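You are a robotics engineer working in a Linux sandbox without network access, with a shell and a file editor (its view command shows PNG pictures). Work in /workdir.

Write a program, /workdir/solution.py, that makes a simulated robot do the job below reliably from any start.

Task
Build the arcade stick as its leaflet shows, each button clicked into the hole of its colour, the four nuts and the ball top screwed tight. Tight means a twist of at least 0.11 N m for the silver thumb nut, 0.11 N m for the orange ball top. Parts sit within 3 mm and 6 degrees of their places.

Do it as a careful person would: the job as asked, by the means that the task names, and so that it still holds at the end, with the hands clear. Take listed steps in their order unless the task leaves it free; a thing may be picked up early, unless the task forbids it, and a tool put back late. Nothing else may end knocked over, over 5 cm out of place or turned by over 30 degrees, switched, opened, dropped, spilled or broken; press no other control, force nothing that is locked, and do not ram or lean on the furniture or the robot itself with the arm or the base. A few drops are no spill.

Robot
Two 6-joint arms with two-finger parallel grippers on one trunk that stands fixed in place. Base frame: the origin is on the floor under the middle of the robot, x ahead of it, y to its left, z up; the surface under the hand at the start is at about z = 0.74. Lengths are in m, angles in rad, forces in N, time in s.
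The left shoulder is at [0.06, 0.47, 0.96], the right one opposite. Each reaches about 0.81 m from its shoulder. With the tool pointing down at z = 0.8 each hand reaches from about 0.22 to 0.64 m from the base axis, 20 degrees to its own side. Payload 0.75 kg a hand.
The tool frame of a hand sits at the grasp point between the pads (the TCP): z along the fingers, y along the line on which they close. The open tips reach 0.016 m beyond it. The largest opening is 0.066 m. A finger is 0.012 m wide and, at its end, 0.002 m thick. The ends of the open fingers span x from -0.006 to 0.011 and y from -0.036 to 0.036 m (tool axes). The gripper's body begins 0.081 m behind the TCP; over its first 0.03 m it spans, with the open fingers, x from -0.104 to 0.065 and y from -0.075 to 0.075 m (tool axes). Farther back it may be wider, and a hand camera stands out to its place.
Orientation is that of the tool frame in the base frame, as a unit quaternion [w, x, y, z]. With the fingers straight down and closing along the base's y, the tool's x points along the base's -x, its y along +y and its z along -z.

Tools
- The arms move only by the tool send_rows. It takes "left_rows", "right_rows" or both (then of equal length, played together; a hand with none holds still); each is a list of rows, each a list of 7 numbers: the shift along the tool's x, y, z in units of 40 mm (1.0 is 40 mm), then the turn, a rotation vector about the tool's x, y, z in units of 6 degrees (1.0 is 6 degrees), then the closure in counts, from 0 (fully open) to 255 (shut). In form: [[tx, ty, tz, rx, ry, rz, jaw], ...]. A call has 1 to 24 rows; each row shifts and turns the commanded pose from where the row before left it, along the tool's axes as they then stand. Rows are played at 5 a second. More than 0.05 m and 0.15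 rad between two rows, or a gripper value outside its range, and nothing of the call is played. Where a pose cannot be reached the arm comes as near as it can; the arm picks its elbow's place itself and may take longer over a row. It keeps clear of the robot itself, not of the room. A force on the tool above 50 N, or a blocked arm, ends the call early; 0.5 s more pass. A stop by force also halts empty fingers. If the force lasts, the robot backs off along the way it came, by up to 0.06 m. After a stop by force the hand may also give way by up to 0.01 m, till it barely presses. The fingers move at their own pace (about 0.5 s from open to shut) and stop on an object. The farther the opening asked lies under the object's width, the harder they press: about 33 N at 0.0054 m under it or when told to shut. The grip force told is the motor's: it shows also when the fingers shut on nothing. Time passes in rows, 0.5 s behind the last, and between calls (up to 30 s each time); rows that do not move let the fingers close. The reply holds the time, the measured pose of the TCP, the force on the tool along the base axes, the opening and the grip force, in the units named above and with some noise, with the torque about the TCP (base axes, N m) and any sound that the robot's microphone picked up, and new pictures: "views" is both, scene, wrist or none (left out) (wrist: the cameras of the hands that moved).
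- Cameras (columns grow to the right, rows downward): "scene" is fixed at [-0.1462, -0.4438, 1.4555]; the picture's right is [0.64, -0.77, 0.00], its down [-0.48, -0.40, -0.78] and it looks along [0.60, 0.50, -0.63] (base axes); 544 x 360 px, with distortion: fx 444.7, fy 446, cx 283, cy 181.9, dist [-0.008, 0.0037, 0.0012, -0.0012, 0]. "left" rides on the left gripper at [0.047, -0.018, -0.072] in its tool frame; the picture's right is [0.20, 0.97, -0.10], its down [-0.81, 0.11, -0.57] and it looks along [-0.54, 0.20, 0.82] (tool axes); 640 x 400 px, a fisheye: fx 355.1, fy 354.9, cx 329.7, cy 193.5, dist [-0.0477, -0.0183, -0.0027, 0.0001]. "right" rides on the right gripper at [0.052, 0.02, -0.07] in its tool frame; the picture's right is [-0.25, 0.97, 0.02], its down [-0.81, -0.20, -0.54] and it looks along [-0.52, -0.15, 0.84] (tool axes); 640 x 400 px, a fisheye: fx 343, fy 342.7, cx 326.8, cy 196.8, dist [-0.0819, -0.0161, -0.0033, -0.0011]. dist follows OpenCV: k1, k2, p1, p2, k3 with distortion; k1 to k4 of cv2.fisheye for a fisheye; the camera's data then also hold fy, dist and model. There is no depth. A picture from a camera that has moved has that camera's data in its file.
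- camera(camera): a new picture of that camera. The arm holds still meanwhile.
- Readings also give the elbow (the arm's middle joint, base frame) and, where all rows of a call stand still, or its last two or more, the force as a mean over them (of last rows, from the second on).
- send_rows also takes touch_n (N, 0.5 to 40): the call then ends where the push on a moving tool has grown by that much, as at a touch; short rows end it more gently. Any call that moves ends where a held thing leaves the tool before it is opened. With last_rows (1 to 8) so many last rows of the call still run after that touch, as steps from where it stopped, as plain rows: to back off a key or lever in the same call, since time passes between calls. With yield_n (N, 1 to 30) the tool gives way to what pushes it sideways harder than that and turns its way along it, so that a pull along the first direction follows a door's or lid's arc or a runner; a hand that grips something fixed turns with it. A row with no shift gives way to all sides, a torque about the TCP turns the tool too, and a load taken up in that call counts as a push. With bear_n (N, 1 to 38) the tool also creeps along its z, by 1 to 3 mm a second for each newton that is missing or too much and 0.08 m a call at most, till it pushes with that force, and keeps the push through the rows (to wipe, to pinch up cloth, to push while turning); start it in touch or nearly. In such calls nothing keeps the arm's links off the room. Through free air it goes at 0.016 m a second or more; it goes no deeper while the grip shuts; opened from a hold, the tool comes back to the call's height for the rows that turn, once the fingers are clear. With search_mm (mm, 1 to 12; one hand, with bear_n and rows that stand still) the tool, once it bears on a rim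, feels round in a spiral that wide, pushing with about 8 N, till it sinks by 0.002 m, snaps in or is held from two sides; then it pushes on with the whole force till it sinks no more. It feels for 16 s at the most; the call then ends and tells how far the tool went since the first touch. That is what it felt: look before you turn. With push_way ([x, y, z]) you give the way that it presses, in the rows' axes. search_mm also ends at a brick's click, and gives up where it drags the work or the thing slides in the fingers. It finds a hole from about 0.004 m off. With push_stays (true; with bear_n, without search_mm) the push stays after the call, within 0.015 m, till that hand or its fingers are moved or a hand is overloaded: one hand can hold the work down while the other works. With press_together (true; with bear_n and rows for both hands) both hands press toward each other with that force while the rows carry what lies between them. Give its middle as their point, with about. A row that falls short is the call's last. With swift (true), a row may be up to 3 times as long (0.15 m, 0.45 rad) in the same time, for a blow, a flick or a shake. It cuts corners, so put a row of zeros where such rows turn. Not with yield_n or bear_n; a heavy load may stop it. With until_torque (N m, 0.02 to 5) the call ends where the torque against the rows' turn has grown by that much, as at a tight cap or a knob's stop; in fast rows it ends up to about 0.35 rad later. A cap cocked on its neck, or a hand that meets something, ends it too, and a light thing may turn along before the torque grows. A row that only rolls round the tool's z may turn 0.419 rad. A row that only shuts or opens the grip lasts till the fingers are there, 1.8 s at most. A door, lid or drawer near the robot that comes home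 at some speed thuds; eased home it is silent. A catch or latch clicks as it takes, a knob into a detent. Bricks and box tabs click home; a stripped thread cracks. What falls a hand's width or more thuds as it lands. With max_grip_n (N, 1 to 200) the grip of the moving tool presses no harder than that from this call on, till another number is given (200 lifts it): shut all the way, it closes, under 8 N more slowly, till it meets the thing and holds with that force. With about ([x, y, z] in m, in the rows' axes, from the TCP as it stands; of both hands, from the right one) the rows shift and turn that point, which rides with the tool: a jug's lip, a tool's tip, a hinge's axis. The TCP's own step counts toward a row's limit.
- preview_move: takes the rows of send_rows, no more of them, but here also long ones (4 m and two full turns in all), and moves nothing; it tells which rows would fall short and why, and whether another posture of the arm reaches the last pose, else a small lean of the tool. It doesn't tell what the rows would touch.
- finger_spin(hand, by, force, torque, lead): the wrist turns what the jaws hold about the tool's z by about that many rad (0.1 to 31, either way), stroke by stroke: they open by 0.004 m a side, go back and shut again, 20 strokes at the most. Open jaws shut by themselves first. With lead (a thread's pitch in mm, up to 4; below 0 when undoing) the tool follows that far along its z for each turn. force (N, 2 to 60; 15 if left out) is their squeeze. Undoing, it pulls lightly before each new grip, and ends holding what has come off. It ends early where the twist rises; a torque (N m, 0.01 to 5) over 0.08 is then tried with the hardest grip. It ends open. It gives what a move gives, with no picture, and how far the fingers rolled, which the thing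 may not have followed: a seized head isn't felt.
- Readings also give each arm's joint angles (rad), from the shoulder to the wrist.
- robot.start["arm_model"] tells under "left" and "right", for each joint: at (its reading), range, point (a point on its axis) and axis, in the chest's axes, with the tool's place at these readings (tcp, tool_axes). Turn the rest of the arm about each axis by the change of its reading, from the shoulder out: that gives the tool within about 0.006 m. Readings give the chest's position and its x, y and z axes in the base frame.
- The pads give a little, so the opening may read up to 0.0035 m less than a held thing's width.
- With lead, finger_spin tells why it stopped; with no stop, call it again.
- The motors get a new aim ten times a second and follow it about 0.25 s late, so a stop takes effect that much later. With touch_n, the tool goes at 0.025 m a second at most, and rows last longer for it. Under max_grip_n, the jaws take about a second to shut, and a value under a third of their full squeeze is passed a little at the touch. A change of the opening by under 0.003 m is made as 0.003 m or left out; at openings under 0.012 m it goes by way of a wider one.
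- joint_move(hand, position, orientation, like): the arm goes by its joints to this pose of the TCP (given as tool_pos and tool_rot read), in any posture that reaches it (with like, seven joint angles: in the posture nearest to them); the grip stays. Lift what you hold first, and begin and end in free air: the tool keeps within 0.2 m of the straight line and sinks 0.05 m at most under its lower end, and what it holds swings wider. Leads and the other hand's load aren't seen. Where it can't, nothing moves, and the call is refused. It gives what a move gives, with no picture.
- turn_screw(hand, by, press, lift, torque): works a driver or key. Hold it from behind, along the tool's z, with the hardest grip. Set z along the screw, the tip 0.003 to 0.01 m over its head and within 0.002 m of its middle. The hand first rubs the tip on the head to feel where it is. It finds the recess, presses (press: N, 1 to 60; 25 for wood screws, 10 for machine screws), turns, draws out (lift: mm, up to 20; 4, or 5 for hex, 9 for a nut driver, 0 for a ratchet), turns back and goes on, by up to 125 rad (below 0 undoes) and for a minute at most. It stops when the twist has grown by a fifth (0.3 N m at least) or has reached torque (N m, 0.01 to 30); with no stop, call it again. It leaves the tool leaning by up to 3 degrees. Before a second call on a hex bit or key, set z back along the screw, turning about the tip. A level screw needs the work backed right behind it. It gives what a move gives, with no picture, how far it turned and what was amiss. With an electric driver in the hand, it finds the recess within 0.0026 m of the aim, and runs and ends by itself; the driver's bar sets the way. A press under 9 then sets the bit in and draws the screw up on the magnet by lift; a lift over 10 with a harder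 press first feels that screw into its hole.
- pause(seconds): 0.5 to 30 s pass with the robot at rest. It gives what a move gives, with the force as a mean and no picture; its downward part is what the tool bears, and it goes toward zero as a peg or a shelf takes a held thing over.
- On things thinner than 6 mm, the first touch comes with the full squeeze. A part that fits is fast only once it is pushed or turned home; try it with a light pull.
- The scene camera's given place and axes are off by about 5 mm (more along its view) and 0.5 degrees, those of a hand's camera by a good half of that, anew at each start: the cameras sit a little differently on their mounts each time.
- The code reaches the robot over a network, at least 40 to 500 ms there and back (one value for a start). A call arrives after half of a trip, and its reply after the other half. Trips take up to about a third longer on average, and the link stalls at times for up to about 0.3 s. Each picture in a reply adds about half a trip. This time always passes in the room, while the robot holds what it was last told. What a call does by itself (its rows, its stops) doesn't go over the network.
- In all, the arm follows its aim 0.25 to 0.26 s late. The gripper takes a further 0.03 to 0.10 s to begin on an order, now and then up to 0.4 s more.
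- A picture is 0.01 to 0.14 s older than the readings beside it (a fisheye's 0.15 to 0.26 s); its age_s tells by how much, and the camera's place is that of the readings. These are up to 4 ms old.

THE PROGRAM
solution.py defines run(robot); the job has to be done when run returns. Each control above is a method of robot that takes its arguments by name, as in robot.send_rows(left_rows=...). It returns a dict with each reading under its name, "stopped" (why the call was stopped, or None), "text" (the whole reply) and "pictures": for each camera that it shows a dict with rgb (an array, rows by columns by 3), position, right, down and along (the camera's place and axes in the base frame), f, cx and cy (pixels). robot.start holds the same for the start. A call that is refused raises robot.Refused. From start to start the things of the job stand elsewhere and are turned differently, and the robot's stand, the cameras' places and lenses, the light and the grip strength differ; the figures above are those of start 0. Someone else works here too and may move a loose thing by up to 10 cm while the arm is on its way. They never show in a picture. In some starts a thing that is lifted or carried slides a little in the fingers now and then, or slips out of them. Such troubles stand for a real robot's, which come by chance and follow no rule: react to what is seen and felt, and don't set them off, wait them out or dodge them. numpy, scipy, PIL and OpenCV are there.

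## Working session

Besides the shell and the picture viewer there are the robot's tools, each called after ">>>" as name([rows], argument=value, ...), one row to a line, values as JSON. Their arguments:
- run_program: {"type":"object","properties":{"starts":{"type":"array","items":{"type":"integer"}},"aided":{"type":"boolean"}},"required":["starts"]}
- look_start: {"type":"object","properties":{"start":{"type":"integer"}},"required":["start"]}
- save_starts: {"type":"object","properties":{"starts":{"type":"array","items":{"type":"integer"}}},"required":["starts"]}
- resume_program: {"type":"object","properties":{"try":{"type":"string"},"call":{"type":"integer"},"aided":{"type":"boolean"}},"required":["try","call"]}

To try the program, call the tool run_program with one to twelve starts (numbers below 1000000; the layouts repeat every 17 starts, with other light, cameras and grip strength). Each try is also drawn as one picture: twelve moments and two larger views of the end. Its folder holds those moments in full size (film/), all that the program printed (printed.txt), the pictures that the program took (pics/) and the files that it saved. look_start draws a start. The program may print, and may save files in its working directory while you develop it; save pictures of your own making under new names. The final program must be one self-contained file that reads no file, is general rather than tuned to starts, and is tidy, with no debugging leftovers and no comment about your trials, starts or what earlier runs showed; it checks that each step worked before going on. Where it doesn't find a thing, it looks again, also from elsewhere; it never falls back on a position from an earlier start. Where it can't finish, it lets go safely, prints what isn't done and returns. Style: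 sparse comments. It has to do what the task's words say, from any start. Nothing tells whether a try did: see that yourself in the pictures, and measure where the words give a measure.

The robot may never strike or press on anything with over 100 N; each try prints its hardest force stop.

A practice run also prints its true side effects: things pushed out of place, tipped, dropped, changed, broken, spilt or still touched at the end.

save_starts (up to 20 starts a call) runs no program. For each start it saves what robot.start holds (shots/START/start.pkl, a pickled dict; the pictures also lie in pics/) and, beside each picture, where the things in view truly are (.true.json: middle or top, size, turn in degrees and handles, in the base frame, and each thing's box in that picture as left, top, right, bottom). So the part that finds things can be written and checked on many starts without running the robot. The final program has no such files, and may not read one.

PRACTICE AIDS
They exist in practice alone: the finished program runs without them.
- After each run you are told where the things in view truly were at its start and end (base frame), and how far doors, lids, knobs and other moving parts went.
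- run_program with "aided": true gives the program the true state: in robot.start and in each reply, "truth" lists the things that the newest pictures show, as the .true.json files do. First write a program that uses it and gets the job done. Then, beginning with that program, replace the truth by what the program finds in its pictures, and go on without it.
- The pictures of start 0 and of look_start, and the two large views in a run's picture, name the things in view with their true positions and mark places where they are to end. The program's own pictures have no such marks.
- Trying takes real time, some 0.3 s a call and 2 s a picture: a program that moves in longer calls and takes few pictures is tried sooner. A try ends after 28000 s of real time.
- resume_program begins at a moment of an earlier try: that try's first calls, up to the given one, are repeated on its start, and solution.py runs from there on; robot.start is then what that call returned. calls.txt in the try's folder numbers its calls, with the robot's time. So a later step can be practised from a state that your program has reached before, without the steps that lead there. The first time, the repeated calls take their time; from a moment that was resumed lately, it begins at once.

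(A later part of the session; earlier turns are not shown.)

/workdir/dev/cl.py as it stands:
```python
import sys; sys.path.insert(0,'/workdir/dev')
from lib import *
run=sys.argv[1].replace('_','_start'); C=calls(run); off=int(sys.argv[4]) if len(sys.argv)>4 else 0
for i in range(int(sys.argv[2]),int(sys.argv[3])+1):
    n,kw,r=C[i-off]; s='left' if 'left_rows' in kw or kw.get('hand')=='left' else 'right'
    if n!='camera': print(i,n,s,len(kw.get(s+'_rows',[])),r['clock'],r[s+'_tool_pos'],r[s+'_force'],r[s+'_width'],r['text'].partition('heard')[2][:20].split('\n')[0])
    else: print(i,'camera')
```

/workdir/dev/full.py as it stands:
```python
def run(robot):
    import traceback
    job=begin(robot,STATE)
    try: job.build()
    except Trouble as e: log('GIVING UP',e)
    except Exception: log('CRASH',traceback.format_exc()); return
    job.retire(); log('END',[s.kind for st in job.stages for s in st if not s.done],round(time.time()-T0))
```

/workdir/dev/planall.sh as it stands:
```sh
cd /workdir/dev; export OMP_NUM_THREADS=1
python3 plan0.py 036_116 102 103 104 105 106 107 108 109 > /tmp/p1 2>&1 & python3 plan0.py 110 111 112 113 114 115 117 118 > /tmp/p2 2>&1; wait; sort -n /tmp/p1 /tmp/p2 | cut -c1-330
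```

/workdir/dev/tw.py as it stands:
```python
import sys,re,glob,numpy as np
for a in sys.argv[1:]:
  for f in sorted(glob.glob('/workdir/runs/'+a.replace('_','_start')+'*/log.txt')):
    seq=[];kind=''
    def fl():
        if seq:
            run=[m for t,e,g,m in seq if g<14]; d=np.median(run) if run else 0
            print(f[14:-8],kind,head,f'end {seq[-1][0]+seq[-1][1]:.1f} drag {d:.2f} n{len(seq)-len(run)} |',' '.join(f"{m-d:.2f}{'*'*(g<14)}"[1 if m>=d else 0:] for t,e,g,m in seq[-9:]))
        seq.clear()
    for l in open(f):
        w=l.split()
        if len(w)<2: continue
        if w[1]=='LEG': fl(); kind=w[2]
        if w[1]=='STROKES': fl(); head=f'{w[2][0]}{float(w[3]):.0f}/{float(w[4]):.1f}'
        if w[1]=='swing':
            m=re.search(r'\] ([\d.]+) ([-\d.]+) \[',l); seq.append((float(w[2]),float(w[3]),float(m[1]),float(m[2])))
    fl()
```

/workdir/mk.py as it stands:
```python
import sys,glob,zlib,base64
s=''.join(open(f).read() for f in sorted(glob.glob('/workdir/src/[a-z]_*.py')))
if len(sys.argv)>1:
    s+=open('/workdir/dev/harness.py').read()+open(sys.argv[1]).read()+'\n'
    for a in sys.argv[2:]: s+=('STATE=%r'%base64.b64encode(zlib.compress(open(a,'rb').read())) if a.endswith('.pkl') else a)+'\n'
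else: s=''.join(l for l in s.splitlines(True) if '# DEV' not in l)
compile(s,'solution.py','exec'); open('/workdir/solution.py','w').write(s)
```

View /workdir/v/a.png

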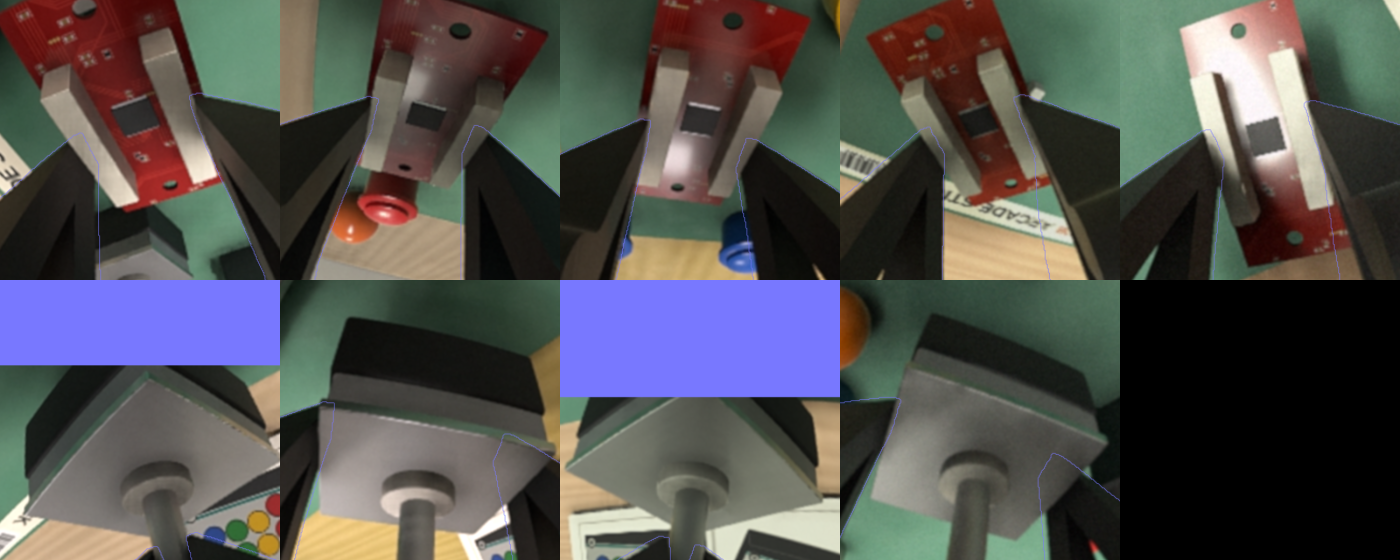

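```bash
cd /workdir && bash dev/planall.sh 2>&1 | tail -20 | cut -c1-150; python3 mk.py dev/full.py
```

```text
0 boa:r-36(4) lev:r46*(14)l8(1) pan:l8(1) nut:l40(5)[r40 1.5] 5
1 boa:r16(2) lev:r8(7)l32(4) pan:l32(3) nut:l32(3)[l40 0.7] bal:r46(5)[l32 1.8] 2
2 boa:r8(5)l16(1) lev:r24(6)l0(1) pan:l0(1) 5
3 boa:r8(5)l16(2) lev:l40*(8) pan:l0(1) nut:l32(3)[l40 1.5] nut_l-88(8)l46(5)[l0 5.8] blu_r40(5) 7
4 boa:r32(3) lev:r8(5)l16(1) pan:l0(1) nut:l24(3)[r32 1.8] 4
5 boa:r0(5)l16(1) lev:l40*(8) pan:l0(1) nut:l32(3)[r40 1.6] 5
6 boa:r-24(3) lev:r32(7)l8(1) pan:l16(2) nut:r40(4)[r32 1.8] nut:l16(1)[l24 2.0] gre_r40(5) 3
7 boa:r24(2) lev:r16(7)l-12(1) pan:l0(1) nut:l32(3)[r32 2.0] bal:r46(5)[l0 5.8] 2
8 boa:r16(1) lev:r-46(7) pan:l8(1) nut:r24(2)[r16 2.0] 3
9 boa:r0(10)l40(6) lev:r-24(7)l16(2) pan:l16(2) nut:l40(5)[r40 1.2] nut:l24(2)[l32 1.8] gre:r40(5) whi_r52(7) 6
10 boa:r-12(5)l24(2) lev:l16(2) pan:l0(1) nut:l-24(5)[l32 1.7] whi_r46(5) 5
11 boa:r32(8)l0(0) lev:l32(3) pan:l0(1) red_r88(7)l-46(4) gre_r-46(7)l0(1) whi_r88(8)l-46(5) sle_l76(8)l-46(4) 8
12 boa:r0(5)l16(1) lev:l24(5) pan:l0(1) nut:l24(2)[l32 1.7] 3
13 boa:r24(2) lev:r40*(8) pan:l32(6) nut:l32(3)[l40 0.7] bal:r46(5)[l32 1.8] 2
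14 boa:r0(5)l24(2) lev:r16(6)l16(2) pan:l0(1) nut:l32(3)[r32 1.8] red:r46(6) 5
15 boa:r16(2) lev:r40*(8) pan:l16(2) nut:l24(2)[l32 1.9] sle_r-56(5) 2
16 boa:r32(8)l16(1) lev:l52*(12) pan:l0(1) nut:l32(3)[l40 1.4] 4
```

>>> run_program(starts=[153,154,155,156,158,162,164,166,167,169])

```text
start 153: the program ran to its end; ended at 1781 s after 771 calls; force stops 0; side effects: none; picture: runs/042_start153/film.png
truly, at the start (base frame, m): encoder board middle [0.571, -0.243, 0.762], turned 83.0 degrees; lever unit middle [0.647, -0.029, 0.789], turned -78.0 degrees; control panel middle [0.512, 0.344, 0.763], turned -5.0 degrees; shaft sleeve middle [0.394, 0.003, 0.764], turned 1.0 degrees; dust washer middle [0.368, 0.063, 0.757], turned -110.0 degrees; silver thumb nut middle [0.356, 0.27, 0.755], turned 30.0 degrees; silver thumb nut middle [0.312, -0.096, 0.755], turned -94.0 degrees; silver thumb nut middle [0.414, 0.096, 0.755], turned 57.0 degrees; silver thumb nut middle [0.396, 0.18, 0.755], turned -134.0 degrees; red arcade button middle [0.509, -0.362, 0.754], turned -25.0 degrees; red arcade button middle [0.43, -0.105, 0.762], turned -9.0 degrees; yellow arcade button middle [0.338, 0.166, 0.762], turned 128.0 degrees; yellow arcade button middle [0.41, -0.347, 0.754], turned 73.0 degrees; green arcade button middle [0.404, -0.063, 0.762], turned 76.0 degrees; green arcade button middle [0.307, -0.198, 0.762], turned -104.0 degrees; blue arcade button middle [0.45, -0.168, 0.762], turned 100.0 degrees
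truly, at the end (base frame, m): control panel middle [0.518, 0.078, 0.794], turned -94.0 degrees; dust washer middle [0.524, 0.15, 0.796], turned -57.0 degrees; silver thumb nut middle [0.463, 0.192, 0.802], turned 32.0 degrees; silver thumb nut middle [0.576, -0.035, 0.802], turned 125.0 degrees; silver thumb nut middle [0.447, -0.026, 0.802], turned -5.0 degrees; silver thumb nut middle [0.591, 0.182, 0.802], turned 152.0 degrees; red arcade button middle [0.492, 0.1, 0.79], turned 56.0 degrees; red arcade button middle [0.53, 0.097, 0.79], turned -76.0 degrees; yellow arcade button middle [0.539, 0.061, 0.79], turned -128.0 degrees; yellow arcade button middle [0.501, 0.064, 0.79], turned 16.0 degrees; green arcade button middle [0.536, 0.025, 0.79], turned 30.0 degrees; green arcade button middle [0.499, 0.028, 0.79], turned 141.0 degrees; blue arcade button middle [0.492, -0.007, 0.79], turned 24.0 degrees; blue arcade button middle [0.53, -0.01, 0.79], turned 109.0 degrees; small start button middle [0.575, 0.04, 0.79], turned -75.0 degrees; orange ball top middle [0.524, 0.149, 0.841], turned 45.0 degrees
The nut is tight at 0.25 N m.
The nut is tight at 0.23 N m.
The nut is tight at 0.27 N m.
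The nut is tight at 0.23 N m.
The ball is tight at 0.48 N m.

start 154: the program ran to its end; ended at 2884 s after 1529 calls; force stops 1, the hardest at 50 N; side effects: none; picture: runs/042_start154/film.png
truly, at the start (base frame, m): encoder board middle [0.553, -0.33, 0.757], turned -103.0 degrees; lever unit middle [0.589, -0.221, 0.783], turned -108.0 degrees; control panel middle [0.574, 0.232, 0.758], turned -16.0 degrees; shaft sleeve middle [0.404, 0.216, 0.759], turned -120.0 degrees; dust washer middle [0.401, -0.008, 0.752], turned 86.0 degrees; silver thumb nut middle [0.424, -0.049, 0.75], turned -53.0 degrees; silver thumb nut middle [0.359, 0.019, 0.75], turned -129.0 degrees; silver thumb nut middle [0.526, 0.14, 0.75], turned -103.0 degrees; silver thumb nut middle [0.442, 0.053, 0.75], turned 101.0 degrees; red arcade button middle [0.322, -0.157, 0.757], turned -58.0 degrees; red arcade button middle [0.491, -0.357, 0.757], turned -33.0 degrees; yellow arcade button middle [0.416, -0.191, 0.757], turned 102.0 degrees; yellow arcade button middle [0.372, -0.315, 0.757], turned -177.0 degrees; green arcade button middle [0.439, -0.439, 0.749], turned -61.0 degrees; green arcade button middle [0.318, -0.401, 0.749], turned -21.0 degrees; blue arcade button middle [0.511, -0.21, 0.757], turned 138.0 degrees
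truly, at the end (base frame, m): control panel middle [0.535, -0.008, 0.788], turned -99.0 degrees; shaft sleeve middle [0.546, 0.061, 0.801], turned -39.0 degrees; dust washer middle [0.547, 0.06, 0.791], turned 129.0 degrees; silver thumb nut middle [0.582, -0.121, 0.796], turned 74.0 degrees; silver thumb nut middle [0.458, -0.103, 0.796], turned 28.0 degrees; silver thumb nut middle [0.614, 0.089, 0.796], turned 121.0 degrees; silver thumb nut middle [0.49, 0.107, 0.796], turned -108.0 degrees; red arcade button middle [0.548, 0.01, 0.784], turned -42.0 degrees; red arcade button middle [0.512, 0.016, 0.784], turned -86.0 degrees; yellow arcade button middle [0.554, -0.026, 0.784], turned -157.0 degrees; yellow arcade button middle [0.518, -0.021, 0.784], turned -76.0 degrees; green arcade button middle [0.549, -0.06, 0.784], turned 72.0 degrees; green arcade button middle [0.513, -0.055, 0.784], turned -92.0 degrees; blue arcade button middle [0.54, -0.094, 0.784], turned 94.0 degrees; blue arcade button middle [0.503, -0.089, 0.784], turned -57.0 degrees; small start button middle [0.588, -0.049, 0.784], turned -146.0 degrees
Setback: the left arm: stopped in row 4 (left hand): the force on the tool passed its limit at 50 N (the readings are from after the stop); the commanded pose is now the measured one
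The nut is tight at 0.15 N m.
Setback: the nut did not get tight
Setback: the nut did not get tight
Setback: the left arm: stopped in row 3 (left hand): the held thing left the tool; the commanded pose is now the measured one
The nut is tight at 0.22 N m.
The nut is tight at 0.21 N m.
Setback: the nut did not get tight
The nut is tight at 0.20 N m.
The ball is tight at 0.21 N m.

start 155: the program ran to its end; ended at 1711 s after 866 calls; force stops 0; side effects: none; picture: runs/042_start155/film.png
truly, at the start (base frame, m): encoder board middle [0.546, -0.125, 0.752], turned -89.0 degrees; lever unit middle [0.617, -0.15, 0.779], turned -62.0 degrees; control panel middle [0.429, 0.424, 0.754], turned 2.0 degrees; shaft sleeve middle [0.469, 0.032, 0.754], turned -132.0 degrees; dust washer middle [0.316, 0.148, 0.748], turned -118.0 degrees; silver thumb nut middle [0.268, 0.354, 0.746], turned 44.0 degrees; silver thumb nut middle [0.323, 0.197, 0.746], turned -133.0 degrees; silver thumb nut middle [0.358, 0.236, 0.746], turned -114.0 degrees; silver thumb nut middle [0.35, 0.178, 0.746], turned 84.0 degrees; red arcade button middle [0.52, -0.204, 0.745], turned -169.0 degrees; red arcade button middle [0.4, 0.009, 0.753], turned -163.0 degrees; yellow arcade button middle [0.339, 0.068, 0.753], turned -70.0 degrees; yellow arcade button middle [0.368, -0.055, 0.753], turned -29.0 degrees; green arcade button middle [0.312, 0.022, 0.753], turned -5.0 degrees; green arcade button middle [0.456, -0.144, 0.753], turned 80.0 degrees; blue arcade button middle [0.41, -0.276, 0.745], turned 142.0 degrees
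truly, at the end (base frame, m): control panel middle [0.449, 0.179, 0.784], turned -94.0 degrees; shaft sleeve middle [0.453, 0.247, 0.796], turned -80.0 degrees; dust washer middle [0.453, 0.247, 0.786], turned -61.0 degrees; silver thumb nut middle [0.38, 0.078, 0.792], turned -143.0 degrees; silver thumb nut middle [0.517, 0.28, 0.792], turned 120.0 degrees; silver thumb nut middle [0.504, 0.07, 0.792], turned 80.0 degrees; silver thumb nut middle [0.393, 0.288, 0.792], turned -148.0 degrees; red arcade button middle [0.423, 0.2, 0.78], turned -96.0 degrees; red arcade button middle [0.459, 0.197, 0.78], turned -130.0 degrees; yellow arcade button middle [0.469, 0.162, 0.78], turned -127.0 degrees; yellow arcade button middle [0.433, 0.165, 0.78], turned 4.0 degrees; green arcade button middle [0.467, 0.128, 0.78], turned 1.0 degrees; green arcade button middle [0.43, 0.13, 0.78], turned 128.0 degrees; blue arcade button middle [0.425, 0.096, 0.78], turned -129.0 degrees; blue arcade button middle [0.461, 0.094, 0.78], turned -102.0 degrees; small start button middle [0.504, 0.143, 0.78], turned 134.0 degrees
The nut is tight at 0.31 N m.
The nut is tight at 0.32 N m.
The nut is tight at 0.31 N m.
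The nut is tight at 0.36 N m.
The ball is tight at 0.42 N m.

start 156: the program ran to its end; ended at 1712 s after 890 calls; force stops 0; side effects: none; picture: runs/042_start156/film.png
truly, at the start (base frame, m): encoder board middle [0.552, -0.181, 0.75], turned -135.0 degrees; lever unit middle [0.642, 0.069, 0.776], turned 112.0 degrees; control panel middle [0.521, 0.374, 0.752], turned 173.0 degrees; shaft sleeve middle [0.293, -0.042, 0.745], turned -6.0 degrees; dust washer middle [0.379, 0.121, 0.746], turned -109.0 degrees; silver thumb nut middle [0.318, 0.142, 0.738], turned -96.0 degrees; silver thumb nut middle [0.332, 0.306, 0.737], turned -150.0 degrees; silver thumb nut middle [0.462, 0.282, 0.744], turned -35.0 degrees; silver thumb nut middle [0.413, 0.142, 0.744], turned 166.0 degrees; red arcade button middle [0.5, -0.297, 0.743], turned 167.0 degrees; red arcade button middle [0.332, -0.032, 0.751], turned -50.0 degrees; yellow arcade button middle [0.396, -0.034, 0.751], turned 180.0 degrees; yellow arcade button middle [0.469, -0.142, 0.751], turned -156.0 degrees; green arcade button middle [0.301, -0.151, 0.751], turned 11.0 degrees; green arcade button middle [0.325, -0.262, 0.743], turned 74.0 degrees; blue arcade button middle [0.356, -0.239, 0.744], turned 176.0 degrees
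truly, at the end (base frame, m): control panel middle [0.517, 0.13, 0.781], turned -96.0 degrees; dust washer middle [0.524, 0.197, 0.783], turned -41.0 degrees; silver thumb nut middle [0.468, 0.238, 0.789], turned -170.0 degrees; silver thumb nut middle [0.447, 0.034, 0.789], turned 157.0 degrees; silver thumb nut middle [0.567, 0.022, 0.789], turned -101.0 degrees; silver thumb nut middle [0.588, 0.226, 0.789], turned 17.0 degrees; red arcade button middle [0.493, 0.151, 0.777], turned -112.0 degrees; red arcade button middle [0.528, 0.148, 0.777], turned -50.0 degrees; yellow arcade button middle [0.536, 0.113, 0.777], turned -176.0 degrees; yellow arcade button middle [0.501, 0.117, 0.777], turned -46.0 degrees; green arcade button middle [0.532, 0.08, 0.777], turned 35.0 degrees; green arcade button middle [0.497, 0.084, 0.777], turned -106.0 degrees; blue arcade button middle [0.49, 0.051, 0.777], turned -40.0 degrees; blue arcade button middle [0.525, 0.047, 0.777], turned 95.0 degrees; small start button middle [0.569, 0.093, 0.777], turned -152.0 degrees; orange ball top middle [0.525, 0.197, 0.825], turned 24.0 degrees
Setback: the lever is not where it was
The nut is tight at 0.24 N m.
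The nut is tight at 0.28 N m.
The nut is tight at 0.24 N m.
The nut is tight at 0.35 N m.
The ball is tight at 0.36 N m.

start 158: the program ran to its end; ended at 1441 s after 710 calls; force stops 0; side effects: none; picture: runs/042_start158/film.png
truly, at the start (base frame, m): encoder board middle [0.519, -0.206, 0.761], turned -101.0 degrees; lever unit middle [0.624, 0.03, 0.789], turned -129.0 degrees; control panel middle [0.525, 0.379, 0.763], turned 149.0 degrees; shaft sleeve middle [0.36, -0.006, 0.763], turned -3.0 degrees; dust washer middle [0.351, 0.122, 0.756], turned 86.0 degrees; silver thumb nut middle [0.374, 0.17, 0.754], turned 138.0 degrees; silver thumb nut middle [0.334, 0.285, 0.754], turned 28.0 degrees; silver thumb nut middle [0.413, 0.282, 0.754], turned -178.0 degrees; silver thumb nut middle [0.381, 0.254, 0.754], turned 81.0 degrees; red arcade button middle [0.466, -0.194, 0.762], turned 97.0 degrees; red arcade button middle [0.324, 0.216, 0.762], turned 141.0 degrees; yellow arcade button middle [0.305, 0.071, 0.762], turned -134.0 degrees; yellow arcade button middle [0.298, -0.194, 0.762], turned -85.0 degrees; green arcade button middle [0.47, -0.262, 0.762], turned 150.0 degrees; green arcade button middle [0.404, -0.243, 0.762], turned 147.0 degrees; blue arcade button middle [0.238, -0.201, 0.762], turned 115.0 degrees
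truly, at the end (base frame, m): encoder board middle [0.478, 0.076, 0.763], turned -104.0 degrees; lever unit middle [0.505, 0.18, 0.794], turned 165.0 degrees; control panel middle [0.487, 0.11, 0.794], turned -104.0 degrees; shaft sleeve middle [0.361, -0.006, 0.763], turned -3.0 degrees; dust washer middle [0.351, 0.122, 0.756], turned 86.0 degrees; silver thumb nut middle [0.578, 0.2, 0.802], turned -44.0 degrees; silver thumb nut middle [0.452, 0.233, 0.802], turned -163.0 degrees; silver thumb nut middle [0.522, -0.012, 0.802], turned 51.0 degrees; silver thumb nut middle [0.397, 0.021, 0.802], turned -135.0 degrees; red arcade button middle [0.466, -0.194, 0.762], turned 97.0 degrees; red arcade button middle [0.324, 0.215, 0.762], turned 141.0 degrees; yellow arcade button middle [0.305, 0.071, 0.762], turned -134.0 degrees; yellow arcade button middle [0.298, -0.194, 0.762], turned -85.0 degrees; green arcade button middle [0.47, -0.262, 0.762], turned 150.0 degrees; green arcade button middle [0.404, -0.243, 0.762], turned 147.0 degrees; blue arcade button middle [0.238, -0.201, 0.762], turned 115.0 degrees
Setback: the lever did not come up
The nut is tight at 0.21 N m.
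The nut is tight at 0.26 N m.
Setback: the left arm: stopped in row 2 (left hand): the held thing left the tool; the commanded pose is now the measured one
Setback: the left arm: stopped in row 2 (left hand): the held thing left the tool; the commanded pose is now the measured one
Setback: the nut is not on its thread
Setback: the left arm: stopped in row 2 (left hand): the held thing left the tool; the commanded pose is now the measured one
The nut is tight at 0.23 N m.
Setback: the left arm: stopped in row 5 (left hand): the held thing left the tool; the commanded pose is now the measured one
Setback: the left arm: stopped in row 7 (left hand): the held thing left the tool; the commanded pose is now the measured one
Setback: the nut is not on its thread
Setback: the left arm: stopped in row 7 (left hand): the held thing left the tool; the commanded pose is now the measured one
Setback: the left arm: stopped in row 5 (left hand): the held thing left the tool; the commanded pose is now the measured one
Setback: the left arm: stopped in row 6 (left hand): the held thing left the tool; the commanded pose is now the measured one
Setback: the left arm: stopped in row 6 (left hand): the held thing left the tool; the commanded pose is now the measured one
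Setback: the left arm: stopped in row 5 (left hand): the held thing left the tool; the commanded pose is now the measured one
Setback: the left arm: stopped in row 2 (left hand): the held thing left the tool; the commanded pose is now the measured one
Setback: the nut is not on its thread

start 162: the program ran to its end; ended at 2204 s after 1068 calls; force stops 0; side effects: none; picture: runs/042_start162/film.png
truly, at the start (base frame, m): encoder board middle [0.572, -0.205, 0.757], turned -59.0 degrees; lever unit middle [0.562, -0.077, 0.783], turned 87.0 degrees; control panel middle [0.592, 0.345, 0.758], turned -12.0 degrees; shaft sleeve middle [0.4, 0.2, 0.759], turned -148.0 degrees; dust washer middle [0.414, 0.104, 0.752], turned -107.0 degrees; silver thumb nut middle [0.435, 0.329, 0.75], turned -81.0 degrees; silver thumb nut middle [0.47, 0.253, 0.75], turned 42.0 degrees; silver thumb nut middle [0.467, 0.179, 0.75], turned -113.0 degrees; silver thumb nut middle [0.476, 0.212, 0.75], turned 81.0 degrees; red arcade button middle [0.494, -0.265, 0.757], turned -6.0 degrees; red arcade button middle [0.341, -0.046, 0.757], turned -84.0 degrees; yellow arcade button middle [0.417, -0.122, 0.757], turned -127.0 degrees; yellow arcade button middle [0.317, -0.115, 0.757], turned 40.0 degrees; green arcade button middle [0.329, -0.252, 0.75], turned 146.0 degrees; green arcade button middle [0.439, -0.081, 0.757], turned -29.0 degrees; blue arcade button middle [0.39, 0.057, 0.757], turned -83.0 degrees
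truly, at the end (base frame, m): control panel middle [0.543, 0.089, 0.788], turned -106.0 degrees; shaft sleeve middle [0.562, 0.156, 0.801], turned -140.0 degrees; dust washer middle [0.562, 0.155, 0.791], turned -28.0 degrees; silver thumb nut middle [0.632, 0.174, 0.796], turned -109.0 degrees; silver thumb nut middle [0.575, -0.029, 0.796], turned -120.0 degrees; silver thumb nut middle [0.511, 0.208, 0.796], turned 36.0 degrees; silver thumb nut middle [0.455, 0.004, 0.796], turned -144.0 degrees; red arcade button middle [0.522, 0.115, 0.784], turned 101.0 degrees; red arcade button middle [0.557, 0.105, 0.784], turned -30.0 degrees; yellow arcade button middle [0.524, 0.079, 0.784], turned -57.0 degrees; yellow arcade button middle [0.559, 0.069, 0.784], turned 61.0 degrees; green arcade button middle [0.515, 0.046, 0.784], turned 46.0 degrees; green arcade button middle [0.55, 0.036, 0.784], turned -54.0 degrees; blue arcade button middle [0.537, 0.004, 0.784], turned -96.0 degrees; blue arcade button middle [0.502, 0.013, 0.784], turned 110.0 degrees; small start button middle [0.589, 0.043, 0.784], turned -164.0 degrees
The nut is tight at 0.21 N m.
The nut is tight at 0.27 N m.
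The nut is tight at 0.23 N m.
The nut is tight at 0.21 N m.
The ball is tight at 0.17 N m.

start 164: the program ran to its end; ended at 2009 s after 837 calls; force stops 0; side effects: none; picture: runs/042_start164/film.png
truly, at the start (base frame, m): encoder board middle [0.569, -0.017, 0.753], turned -83.0 degrees; lever unit middle [0.596, 0.076, 0.779], turned 91.0 degrees; control panel middle [0.404, 0.506, 0.755], turned 10.0 degrees; shaft sleeve middle [0.263, 0.163, 0.739], turned 97.0 degrees; dust washer middle [0.328, 0.225, 0.749], turned 95.0 degrees; silver thumb nut middle [0.277, 0.373, 0.747], turned -161.0 degrees; silver thumb nut middle [0.299, 0.201, 0.747], turned -101.0 degrees; silver thumb nut middle [0.315, 0.375, 0.747], turned -89.0 degrees; silver thumb nut middle [0.341, 0.345, 0.747], turned -173.0 degrees; red arcade button middle [0.268, -0.06, 0.748], turned 97.0 degrees; red arcade button middle [0.4, 0.051, 0.754], turned -133.0 degrees; yellow arcade button middle [0.334, 0.299, 0.754], turned -1.0 degrees; yellow arcade button middle [0.473, -0.037, 0.754], turned -155.0 degrees; green arcade button middle [0.385, -0.119, 0.746], turned -155.0 degrees; green arcade button middle [0.499, -0.125, 0.748], turned -23.0 degrees; blue arcade button middle [0.636, -0.106, 0.746], turned -100.0 degrees
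truly, at the end (base frame, m): control panel middle [0.456, 0.263, 0.784], turned -84.0 degrees; shaft sleeve middle [0.448, 0.329, 0.796], turned -115.0 degrees; dust washer middle [0.448, 0.328, 0.786], turned 151.0 degrees; silver thumb nut middle [0.407, 0.155, 0.792], turned -105.0 degrees; silver thumb nut middle [0.527, 0.168, 0.792], turned -75.0 degrees; silver thumb nut middle [0.505, 0.37, 0.792], turned -12.0 degrees; silver thumb nut middle [0.385, 0.358, 0.792], turned -122.0 degrees; red arcade button middle [0.428, 0.279, 0.78], turned -51.0 degrees; red arcade button middle [0.463, 0.282, 0.78], turned -106.0 degrees; yellow arcade button middle [0.478, 0.251, 0.78], turned -31.0 degrees; yellow arcade button middle [0.443, 0.247, 0.78], turned -53.0 degrees; green arcade button middle [0.482, 0.217, 0.78], turned 149.0 degrees; green arcade button middle [0.447, 0.213, 0.78], turned 169.0 degrees; blue arcade button middle [0.447, 0.18, 0.78], turned 116.0 degrees; blue arcade button middle [0.482, 0.184, 0.78], turned 14.0 degrees; small start button middle [0.515, 0.238, 0.78], turned -148.0 degrees
The nut is tight at 0.19 N m.
The nut is tight at 0.33 N m.
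The nut is tight at 0.33 N m.
The nut is tight at 0.28 N m.
Setback: the blue button is not where it was
The ball is tight at 0.41 N m.

start 166: the program ran to its end; ended at 2476 s after 1015 calls; force stops 0; side effects: none; picture: runs/042_start166/film.png
truly, at the start (base frame, m): encoder board middle [0.538, -0.313, 0.758], turned -104.0 degrees; lever unit middle [0.644, -0.13, 0.784], turned -21.0 degrees; control panel middle [0.572, 0.24, 0.759], turned 160.0 degrees; shaft sleeve middle [0.324, -0.104, 0.76], turned 63.0 degrees; dust washer middle [0.394, 0.002, 0.753], turned -111.0 degrees; silver thumb nut middle [0.384, 0.109, 0.752], turned 146.0 degrees; silver thumb nut middle [0.357, 0.01, 0.752], turned -67.0 degrees; silver thumb nut middle [0.506, 0.147, 0.752], turned -44.0 degrees; silver thumb nut middle [0.428, 0.091, 0.752], turned -123.0 degrees; red arcade button middle [0.469, -0.408, 0.751], turned -106.0 degrees; red arcade button middle [0.375, -0.205, 0.758], turned -151.0 degrees; yellow arcade button middle [0.302, -0.166, 0.758], turned 35.0 degrees; yellow arcade button middle [0.421, -0.38, 0.751], turned -8.0 degrees; green arcade button middle [0.343, -0.358, 0.751], turned 66.0 degrees; green arcade button middle [0.262, -0.375, 0.751], turned 18.0 degrees; blue arcade button middle [0.301, -0.219, 0.758], turned -171.0 degrees
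truly, at the end (base frame, m): control panel middle [0.524, -0.006, 0.788], turned -99.0 degrees; shaft sleeve middle [0.536, 0.06, 0.801], turned 114.0 degrees; dust washer middle [0.537, 0.059, 0.791], turned -92.0 degrees; silver thumb nut middle [0.449, -0.098, 0.796], turned -2.0 degrees; silver thumb nut middle [0.569, -0.117, 0.796], turned -133.0 degrees; silver thumb nut middle [0.602, 0.086, 0.796], turned -21.0 degrees; silver thumb nut middle [0.482, 0.105, 0.796], turned 146.0 degrees; red arcade button middle [0.502, 0.016, 0.785], turned -156.0 degrees; red arcade button middle [0.537, 0.011, 0.785], turned -45.0 degrees; yellow arcade button middle [0.507, -0.019, 0.785], turned -33.0 degrees; yellow arcade button middle [0.542, -0.024, 0.785], turned -59.0 degrees; green arcade button middle [0.537, -0.058, 0.785], turned -177.0 degrees; green arcade button middle [0.502, -0.052, 0.785], turned -77.0 degrees; blue arcade button middle [0.493, -0.085, 0.785], turned -99.0 degrees; blue arcade button middle [0.528, -0.09, 0.785], turned 115.0 degrees; small start button middle [0.575, -0.047, 0.785], turned -31.0 degrees
Setback: the nut is not where it was
The nut is tight at 0.19 N m.
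The nut is tight at 0.20 N m.
The nut is tight at 0.25 N m.
The nut is tight at 0.27 N m.
The ball is tight at 0.27 N m.

start 167: the program ran to its end; ended at 2489 s after 1052 calls; force stops 0; side effects: none; picture: runs/042_start167/film.png
truly, at the start (base frame, m): encoder board middle [0.481, -0.222, 0.751], turned -139.0 degrees; lever unit middle [0.569, -0.135, 0.777], turned -72.0 degrees; control panel middle [0.523, 0.347, 0.753], turned 178.0 degrees; shaft sleeve middle [0.3, 0.107, 0.753], turned 155.0 degrees; dust washer middle [0.346, 0.11, 0.746], turned 91.0 degrees; silver thumb nut middle [0.348, 0.354, 0.738], turned -61.0 degrees; silver thumb nut middle [0.371, 0.237, 0.744], turned 58.0 degrees; silver thumb nut middle [0.395, 0.259, 0.744], turned -140.0 degrees; silver thumb nut middle [0.417, 0.213, 0.744], turned 97.0 degrees; red arcade button middle [0.211, -0.249, 0.744], turned 16.0 degrees; red arcade button middle [0.541, -0.23, 0.751], turned -140.0 degrees; yellow arcade button middle [0.261, -0.182, 0.751], turned 40.0 degrees; yellow arcade button middle [0.375, -0.163, 0.751], turned 169.0 degrees; green arcade button middle [0.373, -0.272, 0.744], turned 120.0 degrees; green arcade button middle [0.274, -0.02, 0.751], turned 129.0 degrees; blue arcade button middle [0.353, -0.073, 0.751], turned -125.0 degrees
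truly, at the end (base frame, m): control panel middle [0.488, 0.096, 0.782], turned -105.0 degrees; shaft sleeve middle [0.507, 0.162, 0.795], turned 163.0 degrees; dust washer middle [0.506, 0.162, 0.785], turned 173.0 degrees; silver thumb nut middle [0.455, 0.213, 0.79], turned 148.0 degrees; silver thumb nut middle [0.522, -0.022, 0.79], turned -126.0 degrees; silver thumb nut middle [0.575, 0.181, 0.79], turned 131.0 degrees; silver thumb nut middle [0.402, 0.01, 0.79], turned -52.0 degrees; red arcade button middle [0.467, 0.121, 0.778], turned -106.0 degrees; red arcade button middle [0.502, 0.112, 0.778], turned -54.0 degrees; yellow arcade button middle [0.505, 0.076, 0.778], turned -49.0 degrees; yellow arcade button middle [0.47, 0.085, 0.778], turned 83.0 degrees; green arcade button middle [0.461, 0.052, 0.778], turned 23.0 degrees; green arcade button middle [0.496, 0.043, 0.778], turned -146.0 degrees; blue arcade button middle [0.484, 0.01, 0.778], turned -153.0 degrees; blue arcade button middle [0.449, 0.019, 0.778], turned -76.0 degrees; small start button middle [0.535, 0.05, 0.778], turned 80.0 degrees
The nut is tight at 0.20 N m.
The nut is tight at 0.23 N m.
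Setback: the nut is not on its thread
The nut is tight at 0.24 N m.
Setback: the nut is not where it was
Setback: the nut lies another way than it seemed
The nut is tight at 0.12 N m.
The ball is tight at 0.23 N m.

start 169: the program ran to its end; ended at 2072 s after 1040 calls; force stops 0; side effects: none; picture: runs/042_start169/film.png
truly, at the start (base frame, m): encoder board middle [0.628, -0.147, 0.753], turned 82.0 degrees; lever unit middle [0.654, 0.0, 0.78], turned -107.0 degrees; control panel middle [0.49, 0.407, 0.755], turned 24.0 degrees; shaft sleeve middle [0.344, 0.026, 0.755], turned 121.0 degrees; dust washer middle [0.38, 0.123, 0.748], turned -110.0 degrees; silver thumb nut middle [0.349, 0.228, 0.746], turned -105.0 degrees; silver thumb nut middle [0.343, 0.136, 0.746], turned 106.0 degrees; silver thumb nut middle [0.41, 0.275, 0.746], turned 28.0 degrees; silver thumb nut middle [0.412, 0.179, 0.746], turned -44.0 degrees; red arcade button middle [0.502, -0.206, 0.753], turned 38.0 degrees; red arcade button middle [0.454, -0.053, 0.753], turned 23.0 degrees; yellow arcade button middle [0.664, -0.084, 0.753], turned 47.0 degrees; yellow arcade button middle [0.349, -0.105, 0.753], turned -96.0 degrees; green arcade button middle [0.347, -0.011, 0.753], turned -170.0 degrees; green arcade button middle [0.685, -0.206, 0.753], turned -35.0 degrees; blue arcade button middle [0.393, -0.216, 0.753], turned 32.0 degrees
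truly, at the end (base frame, m): control panel middle [0.525, 0.153, 0.785], turned -90.0 degrees; shaft sleeve middle [0.525, 0.224, 0.799], turned 150.0 degrees; dust washer middle [0.525, 0.225, 0.788], turned -53.0 degrees; silver thumb nut middle [0.463, 0.044, 0.794], turned 14.0 degrees; silver thumb nut middle [0.589, 0.262, 0.794], turned -21.0 degrees; silver thumb nut middle [0.461, 0.261, 0.794], turned -110.0 degrees; silver thumb nut middle [0.591, 0.045, 0.794], turned 84.0 degrees; red arcade button middle [0.497, 0.172, 0.781], turned 68.0 degrees; red arcade button middle [0.535, 0.173, 0.781], turned 107.0 degrees; yellow arcade button middle [0.51, 0.137, 0.781], turned 163.0 degrees; yellow arcade button middle [0.547, 0.137, 0.781], turned -62.0 degrees; green arcade button middle [0.547, 0.102, 0.781], turned -168.0 degrees; green arcade button middle [0.51, 0.101, 0.781], turned -40.0 degrees; blue arcade button middle [0.506, 0.066, 0.781], turned -45.0 degrees; blue arcade button middle [0.544, 0.066, 0.781], turned -37.0 degrees; small start button middle [0.585, 0.12, 0.781], turned 142.0 degrees
Setback: the lever did not come up
Setback: the lever did not come up
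The nut is tight at 0.22 N m.
The nut is tight at 0.24 N m.
The nut is tight at 0.26 N m.
The nut is tight at 0.20 N m.
Setback: the blue button is not where it was
The ball is tight at 0.49 N m.
```

```bash
cd /workdir; python3 dev/tw.py 042_154 042_158 042_162 042_167 | cut -c10-150; grep -n "SETBACK\|STROKES" runs/042_start158/log.txt | cut -c1-50 | tr '\n' ';'
```

```text
154 nut r24/2.2 end 35.5 drag 0.09 n10 | .02 -0.03 .01 .06 .12 -0.01 .16 .20 .11
154 nut l40/0.7 end 57.7 drag 0.10 n96 | .11 -0.06 .24 .14 -0.07 .19 .07 -0.01 .14
154 nut l32/0.9 end 83.1 drag 0.00 n81 | .05 .20 .12 .09 .14 .13 .12 .20 .12
154 nut l32/1.0 end 91.2 drag 0.00 n23 | .07 .10 .14 -0.02 .10 .21 .04 .06 .03
154 nut r0/5.7 end 35.7 drag 0.10 n10 | -0.02 -0.04 .03 .08 .05 .00 .09 .22 .22
154 nut l0/5.7 end 35.7 drag 0.09 n10 | -0.04 .00 .00 .02 .00 .02 .02 .22 .22
154 nut l32/1.3 end 115.7 drag 0.00 n65 | .05 .26 .08 .01 .23 .09 .03 .22 .08
154 nut l32/1.3 end 134.8 drag 0.00 n51 | .08 .25 .09 .11 .26 .08 .10 .28 .31
154 ball l32/2.1 end 45.3 drag 0.12 n37 | -0.03 .02 .00 -0.02 .04 .25 .13 .15 .23
158 nut l40/1.6 end 41.2 drag 0.10 n24 | -0.02 .04 -0.09 .03 .03 .13 .06 .20 .22
158 nut l0/5.7 end 42.1 drag 0.09 n26 | .04 -0.02 .02 .02 -0.04 .03 .10 .29 .25
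158 nut l0/5.8 end 42.7 drag 0.08 n28 | .02 .01 .04 -0.01 .01 .01 .15 .20 -0.16
158 nut l0/5.7 end 41.6 drag 0.06 n24 | -0.05 .04 .06 .01 .05 .09 .06 .16 .09
158 nut l0/5.7 end 38.5 drag 0.00 n3 | .24 .31 .33
158 nut l0/5.8 end 5.8 drag 0.10 n0 | .00*
158 nut l0/5.7 end 5.7 drag 0.17 n0 | .00*
162 nut r40/1.2 end 54.8 drag 0.11 n63 | .29 .12 -0.02 -0.05 .14 -0.07 .04 .21 .21
162 nut l32/1.8 end 43.2 drag 0.10 n34 | -0.04 .27 .18 -0.14 .21 .15 .02 .26 .28
162 nut l16/2.2 end 33.7 drag 0.11 n5 | .01* .00* .02* -0.02* .09 .04 .12 .25 .19
162 nut l0/5.7 end 35.7 drag 0.08 n10 | .04 -0.04 .03 .03 .01 .02 .10 .21 .25
162 ball l8/2.6 end 41.2 drag 0.10 n29 | .01 -0.01 .04 .11 .26 .17 .20 .14 .21
167 nut r32/1.8 end 53.9 drag 0.10 n63 | .26 .04 .20 .13 -0.20 .14 -0.01 .18 .22
167 nut l8/2.5 end 48.4 drag 0.12 n46 | .03 -0.02 -0.01 -0.01 .03 .01 .05 .21 .24
167 nut l0/5.7 end 46.5 drag 0.11 n37 | .04 -0.01 .04 .02 -0.01 .01 .10 .24 .28
167 nut l0/5.8 end 46.1 drag 0.13 n37 | .00 .01 -0.04 -0.04 .01 -0.02 .18 .10 .12
167 ball l0/5.7 end 33.3 drag 0.11 n7 | -0.02* .02* .02 -0.02 .00 .07 .13 .26 .21
22:75@161 SETBACK the lever did not come up;68:178@385 STROKES left 40.0 1.571;155:301@634 STROKES left 0.0 5.655;209:378@780 STROKES left 0.0 5.76;252:436@891 SETBACK the left arm: stopped in row 2;254:437@892 STROKES left 0.0 5.76;256:447@912 SETBACK the left arm: stopped in row 2;258:448@914 STROKES left 0.0 5.76;259:453@920 SETBACK the nut is not on its thread;276:517@1047 STROKES left 0.0 5.655;315:567@1149 SETBACK the left arm: stopped in row ;317:568@1150 STROKES left 0.0 5.655;323:583@1176 STROKES left 0.0 5.76;327:593@1200 SETBACK the left arm: stopped in row ;329:594@1202 STROKES left 0.0 5.76;331:600@1214 SETBACK the left arm: stopped in row ;333:601@1216 STROKES left 0.0 5.76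;334:608@1230 SETBACK the nut is not on its thread;339:655@1313 STROKES left 0.0 5.655;343:663@1353 SETBACK the left arm: stopped in row ;345:664@1355 STROKES left 0.0 5.655;347:670@1368 SETBACK the left arm: stopped in row ;349:671@1369 STROKES left 0.0 5.655;351:677@1381 SETBACK the left arm: stopped in row ;353:678@1382 STROKES left 0.0 5.655;355:684@1395 SETBACK the left arm: stopped in row ;357:685@1397 STROKES left 0.0 5.655;359:691@1409 SETBACK the left arm: stopped in row ;361:692@1410 STROKES left 0.0 5.655;363:701@1424 SETBACK the left arm: stopped in row ;365:702@1426 STROKES left 0.0 5.655;366:707@1432 SETBACK the nut is not on its thread;
```

```bash
cd /workdir && sw(){ awk -F@ -v a=$2 -v b=$3 '$1+0>=a && $1+0<=b' runs/042_start$1/log.txt | grep -v "CHECKP\|>> send" | sed 's/  */ /g; s/\[ /[/g; s/ \]/]/g; s/\(\.[0-9][0-9]\)[0-9]*/\1/g' | cut -c1-90; }; sw 158 432 453; python3 dev/cl.py 042_158 433 453 | sed 's/send_rows left//'; sw 158 563 568; python3 dev/cl.py 042_158 566 567 | sed 's/send_rows left//'; sw 158 583 594;  python3 dev/cl.py 042_158 586 593 | sed 's/send_rows left//'
```

```text
432@886 swing 37.80 4.0 [1.14 -0.13 0.69] 33.4 0.09 [-0.91 0.42]
433@887 swing 37.80 4.4 [1.16 -0.51 0.38] 32.8 0.23 [-0.91 0.42]
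434@888 swing 37.80 4.8 [2.5 -0.82 0.38] 33.1 0.28 [-0.91 0.42]
435@889 swing 37.80 4.9 [5.69 -1.57 0.22] 32.9 -0.08 [-0.91 0.42]
436@891 SETBACK the left arm: stopped in row 2 (left hand): the held thing left the tool; 
437@892 STROKES left 0.0 5.76
447@912 SETBACK the left arm: stopped in row 2 (left hand): the held thing left the tool; 
448@914 STROKES left 0.0 5.76
453@920 SETBACK the nut is not on its thread
433  2 887.4 [0.4144, 0.0262, 0.8189] [-9.5, 11.0, 0.0] 0.017 
434  2 888.4 [0.4161, 0.0264, 0.8189] [-4.9, 8.6, 0.3] 0.0175 
435  2 889.4 [0.4192, 0.0276, 0.819] [-0.1, 3.3, 0.1] 0.0125 
436  2 890.8 [0.4204, 0.0287, 0.8195] [-1.4, 1.2, 1.1] 0.0 
437  5 892.5 [0.4188, 0.0317, 0.8431] [-0.2, 0.5, -4.3] 0.0 
438  2 893.6 [0.419, 0.031, 0.845] [0.8, -0.3, -0.1] 0.033 
439 joint_move left 0 894.5 [0.4196, 0.0303, 0.8447] [5.3, -5.3, 1.7] 0.033 
440  24 899.9 [0.4161, 0.0273, 0.8403] [4.0, -3.8, 2.3] 0.033 
441  21 904.8 [0.4138, 0.0251, 0.8252] [1.9, -1.5, 2.6] 0.033 
442  3 906.0 [0.4133, 0.0253, 0.8164] [-4.8, 6.4, 0.6] 0.033 
443  3 907.2 [0.4111, 0.0251, 0.8149] [-7.5, 9.4, 1.5] 0.033 
444  3 908.4 [0.4117, 0.0241, 0.8146] [-2.8, 2.0, 1.0] 0.033 
445  3 909.6 [0.4129, 0.0246, 0.8153] [1.2, -1.9, 0.8] 0.033 
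446  1 910.7 [0.4105, 0.0224, 0.8154] [0.3, -2.1, 0.2] 0.0168 
447  2 912.1 [0.4049, 0.0172, 0.8156] [-3.5, 4.7, 0.5] 0.0 
448  5 913.8 [0.4035, 0.0186, 0.8402] [3.5, -2.7, -4.0] 0.0 
449  2 914.9 [0.4034, 0.0176, 0.8416] [1.9, -2.3, -0.8] 0.033 
450 joint_move left 0 915.8 [0.403, 0.018, 0.8408] [-4.1, 4.8, 0.2] 0.033 
451  8 918.0 [0.4098, 0.0231, 0.8252] [-1.1, 1.2, 2.1] 0.033 
452  3 919.2 [0.4101, 0.0232, 0.818] [1.5, -3.2, 2.4] 0.033 
453  1 920.2 [0.4085, 0.0219, 0.8177] [1.7, -3.9, 3.3] 0.0067 
563@1144 swing 37.64 2.8 [0.29 0.47 0.35] 32.9 0.15 [1.21 0.4]
564@1145 swing 37.64 3.2 [0.4 0.34 0.44] 33.4 0.12 [1.21 0.4]
565@1146 swing 37.64 3.6 [0.93 -0.02 0.35] 33.2 0.22 [1.21 0.4]
566@1147 swing 37.64 4.0 [8.18 0.59 1.06] 33.1 0.15 [1.21 0.4]
567@1149 SETBACK the left arm: stopped in row 2 (left hand): the held thing left the tool;
568@1150 STROKES left 0.0 5.65
566  2 1147.0 [0.4596, 0.254, 0.8181] [-5.6, 7.0, 4.6] 0.013 
567  2 1148.6 [0.4632, 0.2561, 0.8192] [2.4, -1.2, -0.2] 0.0 
583@1176 #36 work panel 0.84/0.12 [-2.05 -1.44 -0.78] [-0.1 -0. -0.5]
583@1176 STROKES left 0.0 5.76
590@1192 swing 0.0 5.76 [1.9 0.03 0.74] 8.5 0.1 [-0.88 -1.3]
591@1196 back [2.27 -0.98 -1.54]
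593@1200 SETBACK the left arm: stopped in row 5 (left hand): the held thing left the tool;
594@1202 STROKES left 0.0 5.76
586  3 1183.6 [0.4018, 0.033, 0.8185] [0.3, -0.5, 1.7] 0.0333 
587  3 1184.8 [0.4012, 0.034, 0.8191] [-4.3, 5.8, 1.5] 0.0333 
588  3 1186.1 [0.4023, 0.0335, 0.8189] [-4.7, 6.5, 2.0] 0.0333 
589  1 1187.9 [0.4019, 0.0348, 0.8178] [-5.4, 7.2, 0.9] 0.018 
590  15 1192.0 [0.4019, 0.033, 0.8163] [1.1, -1.5, -5.6] 0.019 
591  16 1196.5 [0.4047, 0.0307, 0.8221] [10.4, -11.9, -2.4] 0.033 
592  1 1198.3 [0.4044, 0.03, 0.8224] [8.3, -10.6, 0.1] 0.0177 
593  15 1200.3 [0.3926, 0.0282, 0.8218] [-0.2, 1.3, 0.0] 0.0 
```

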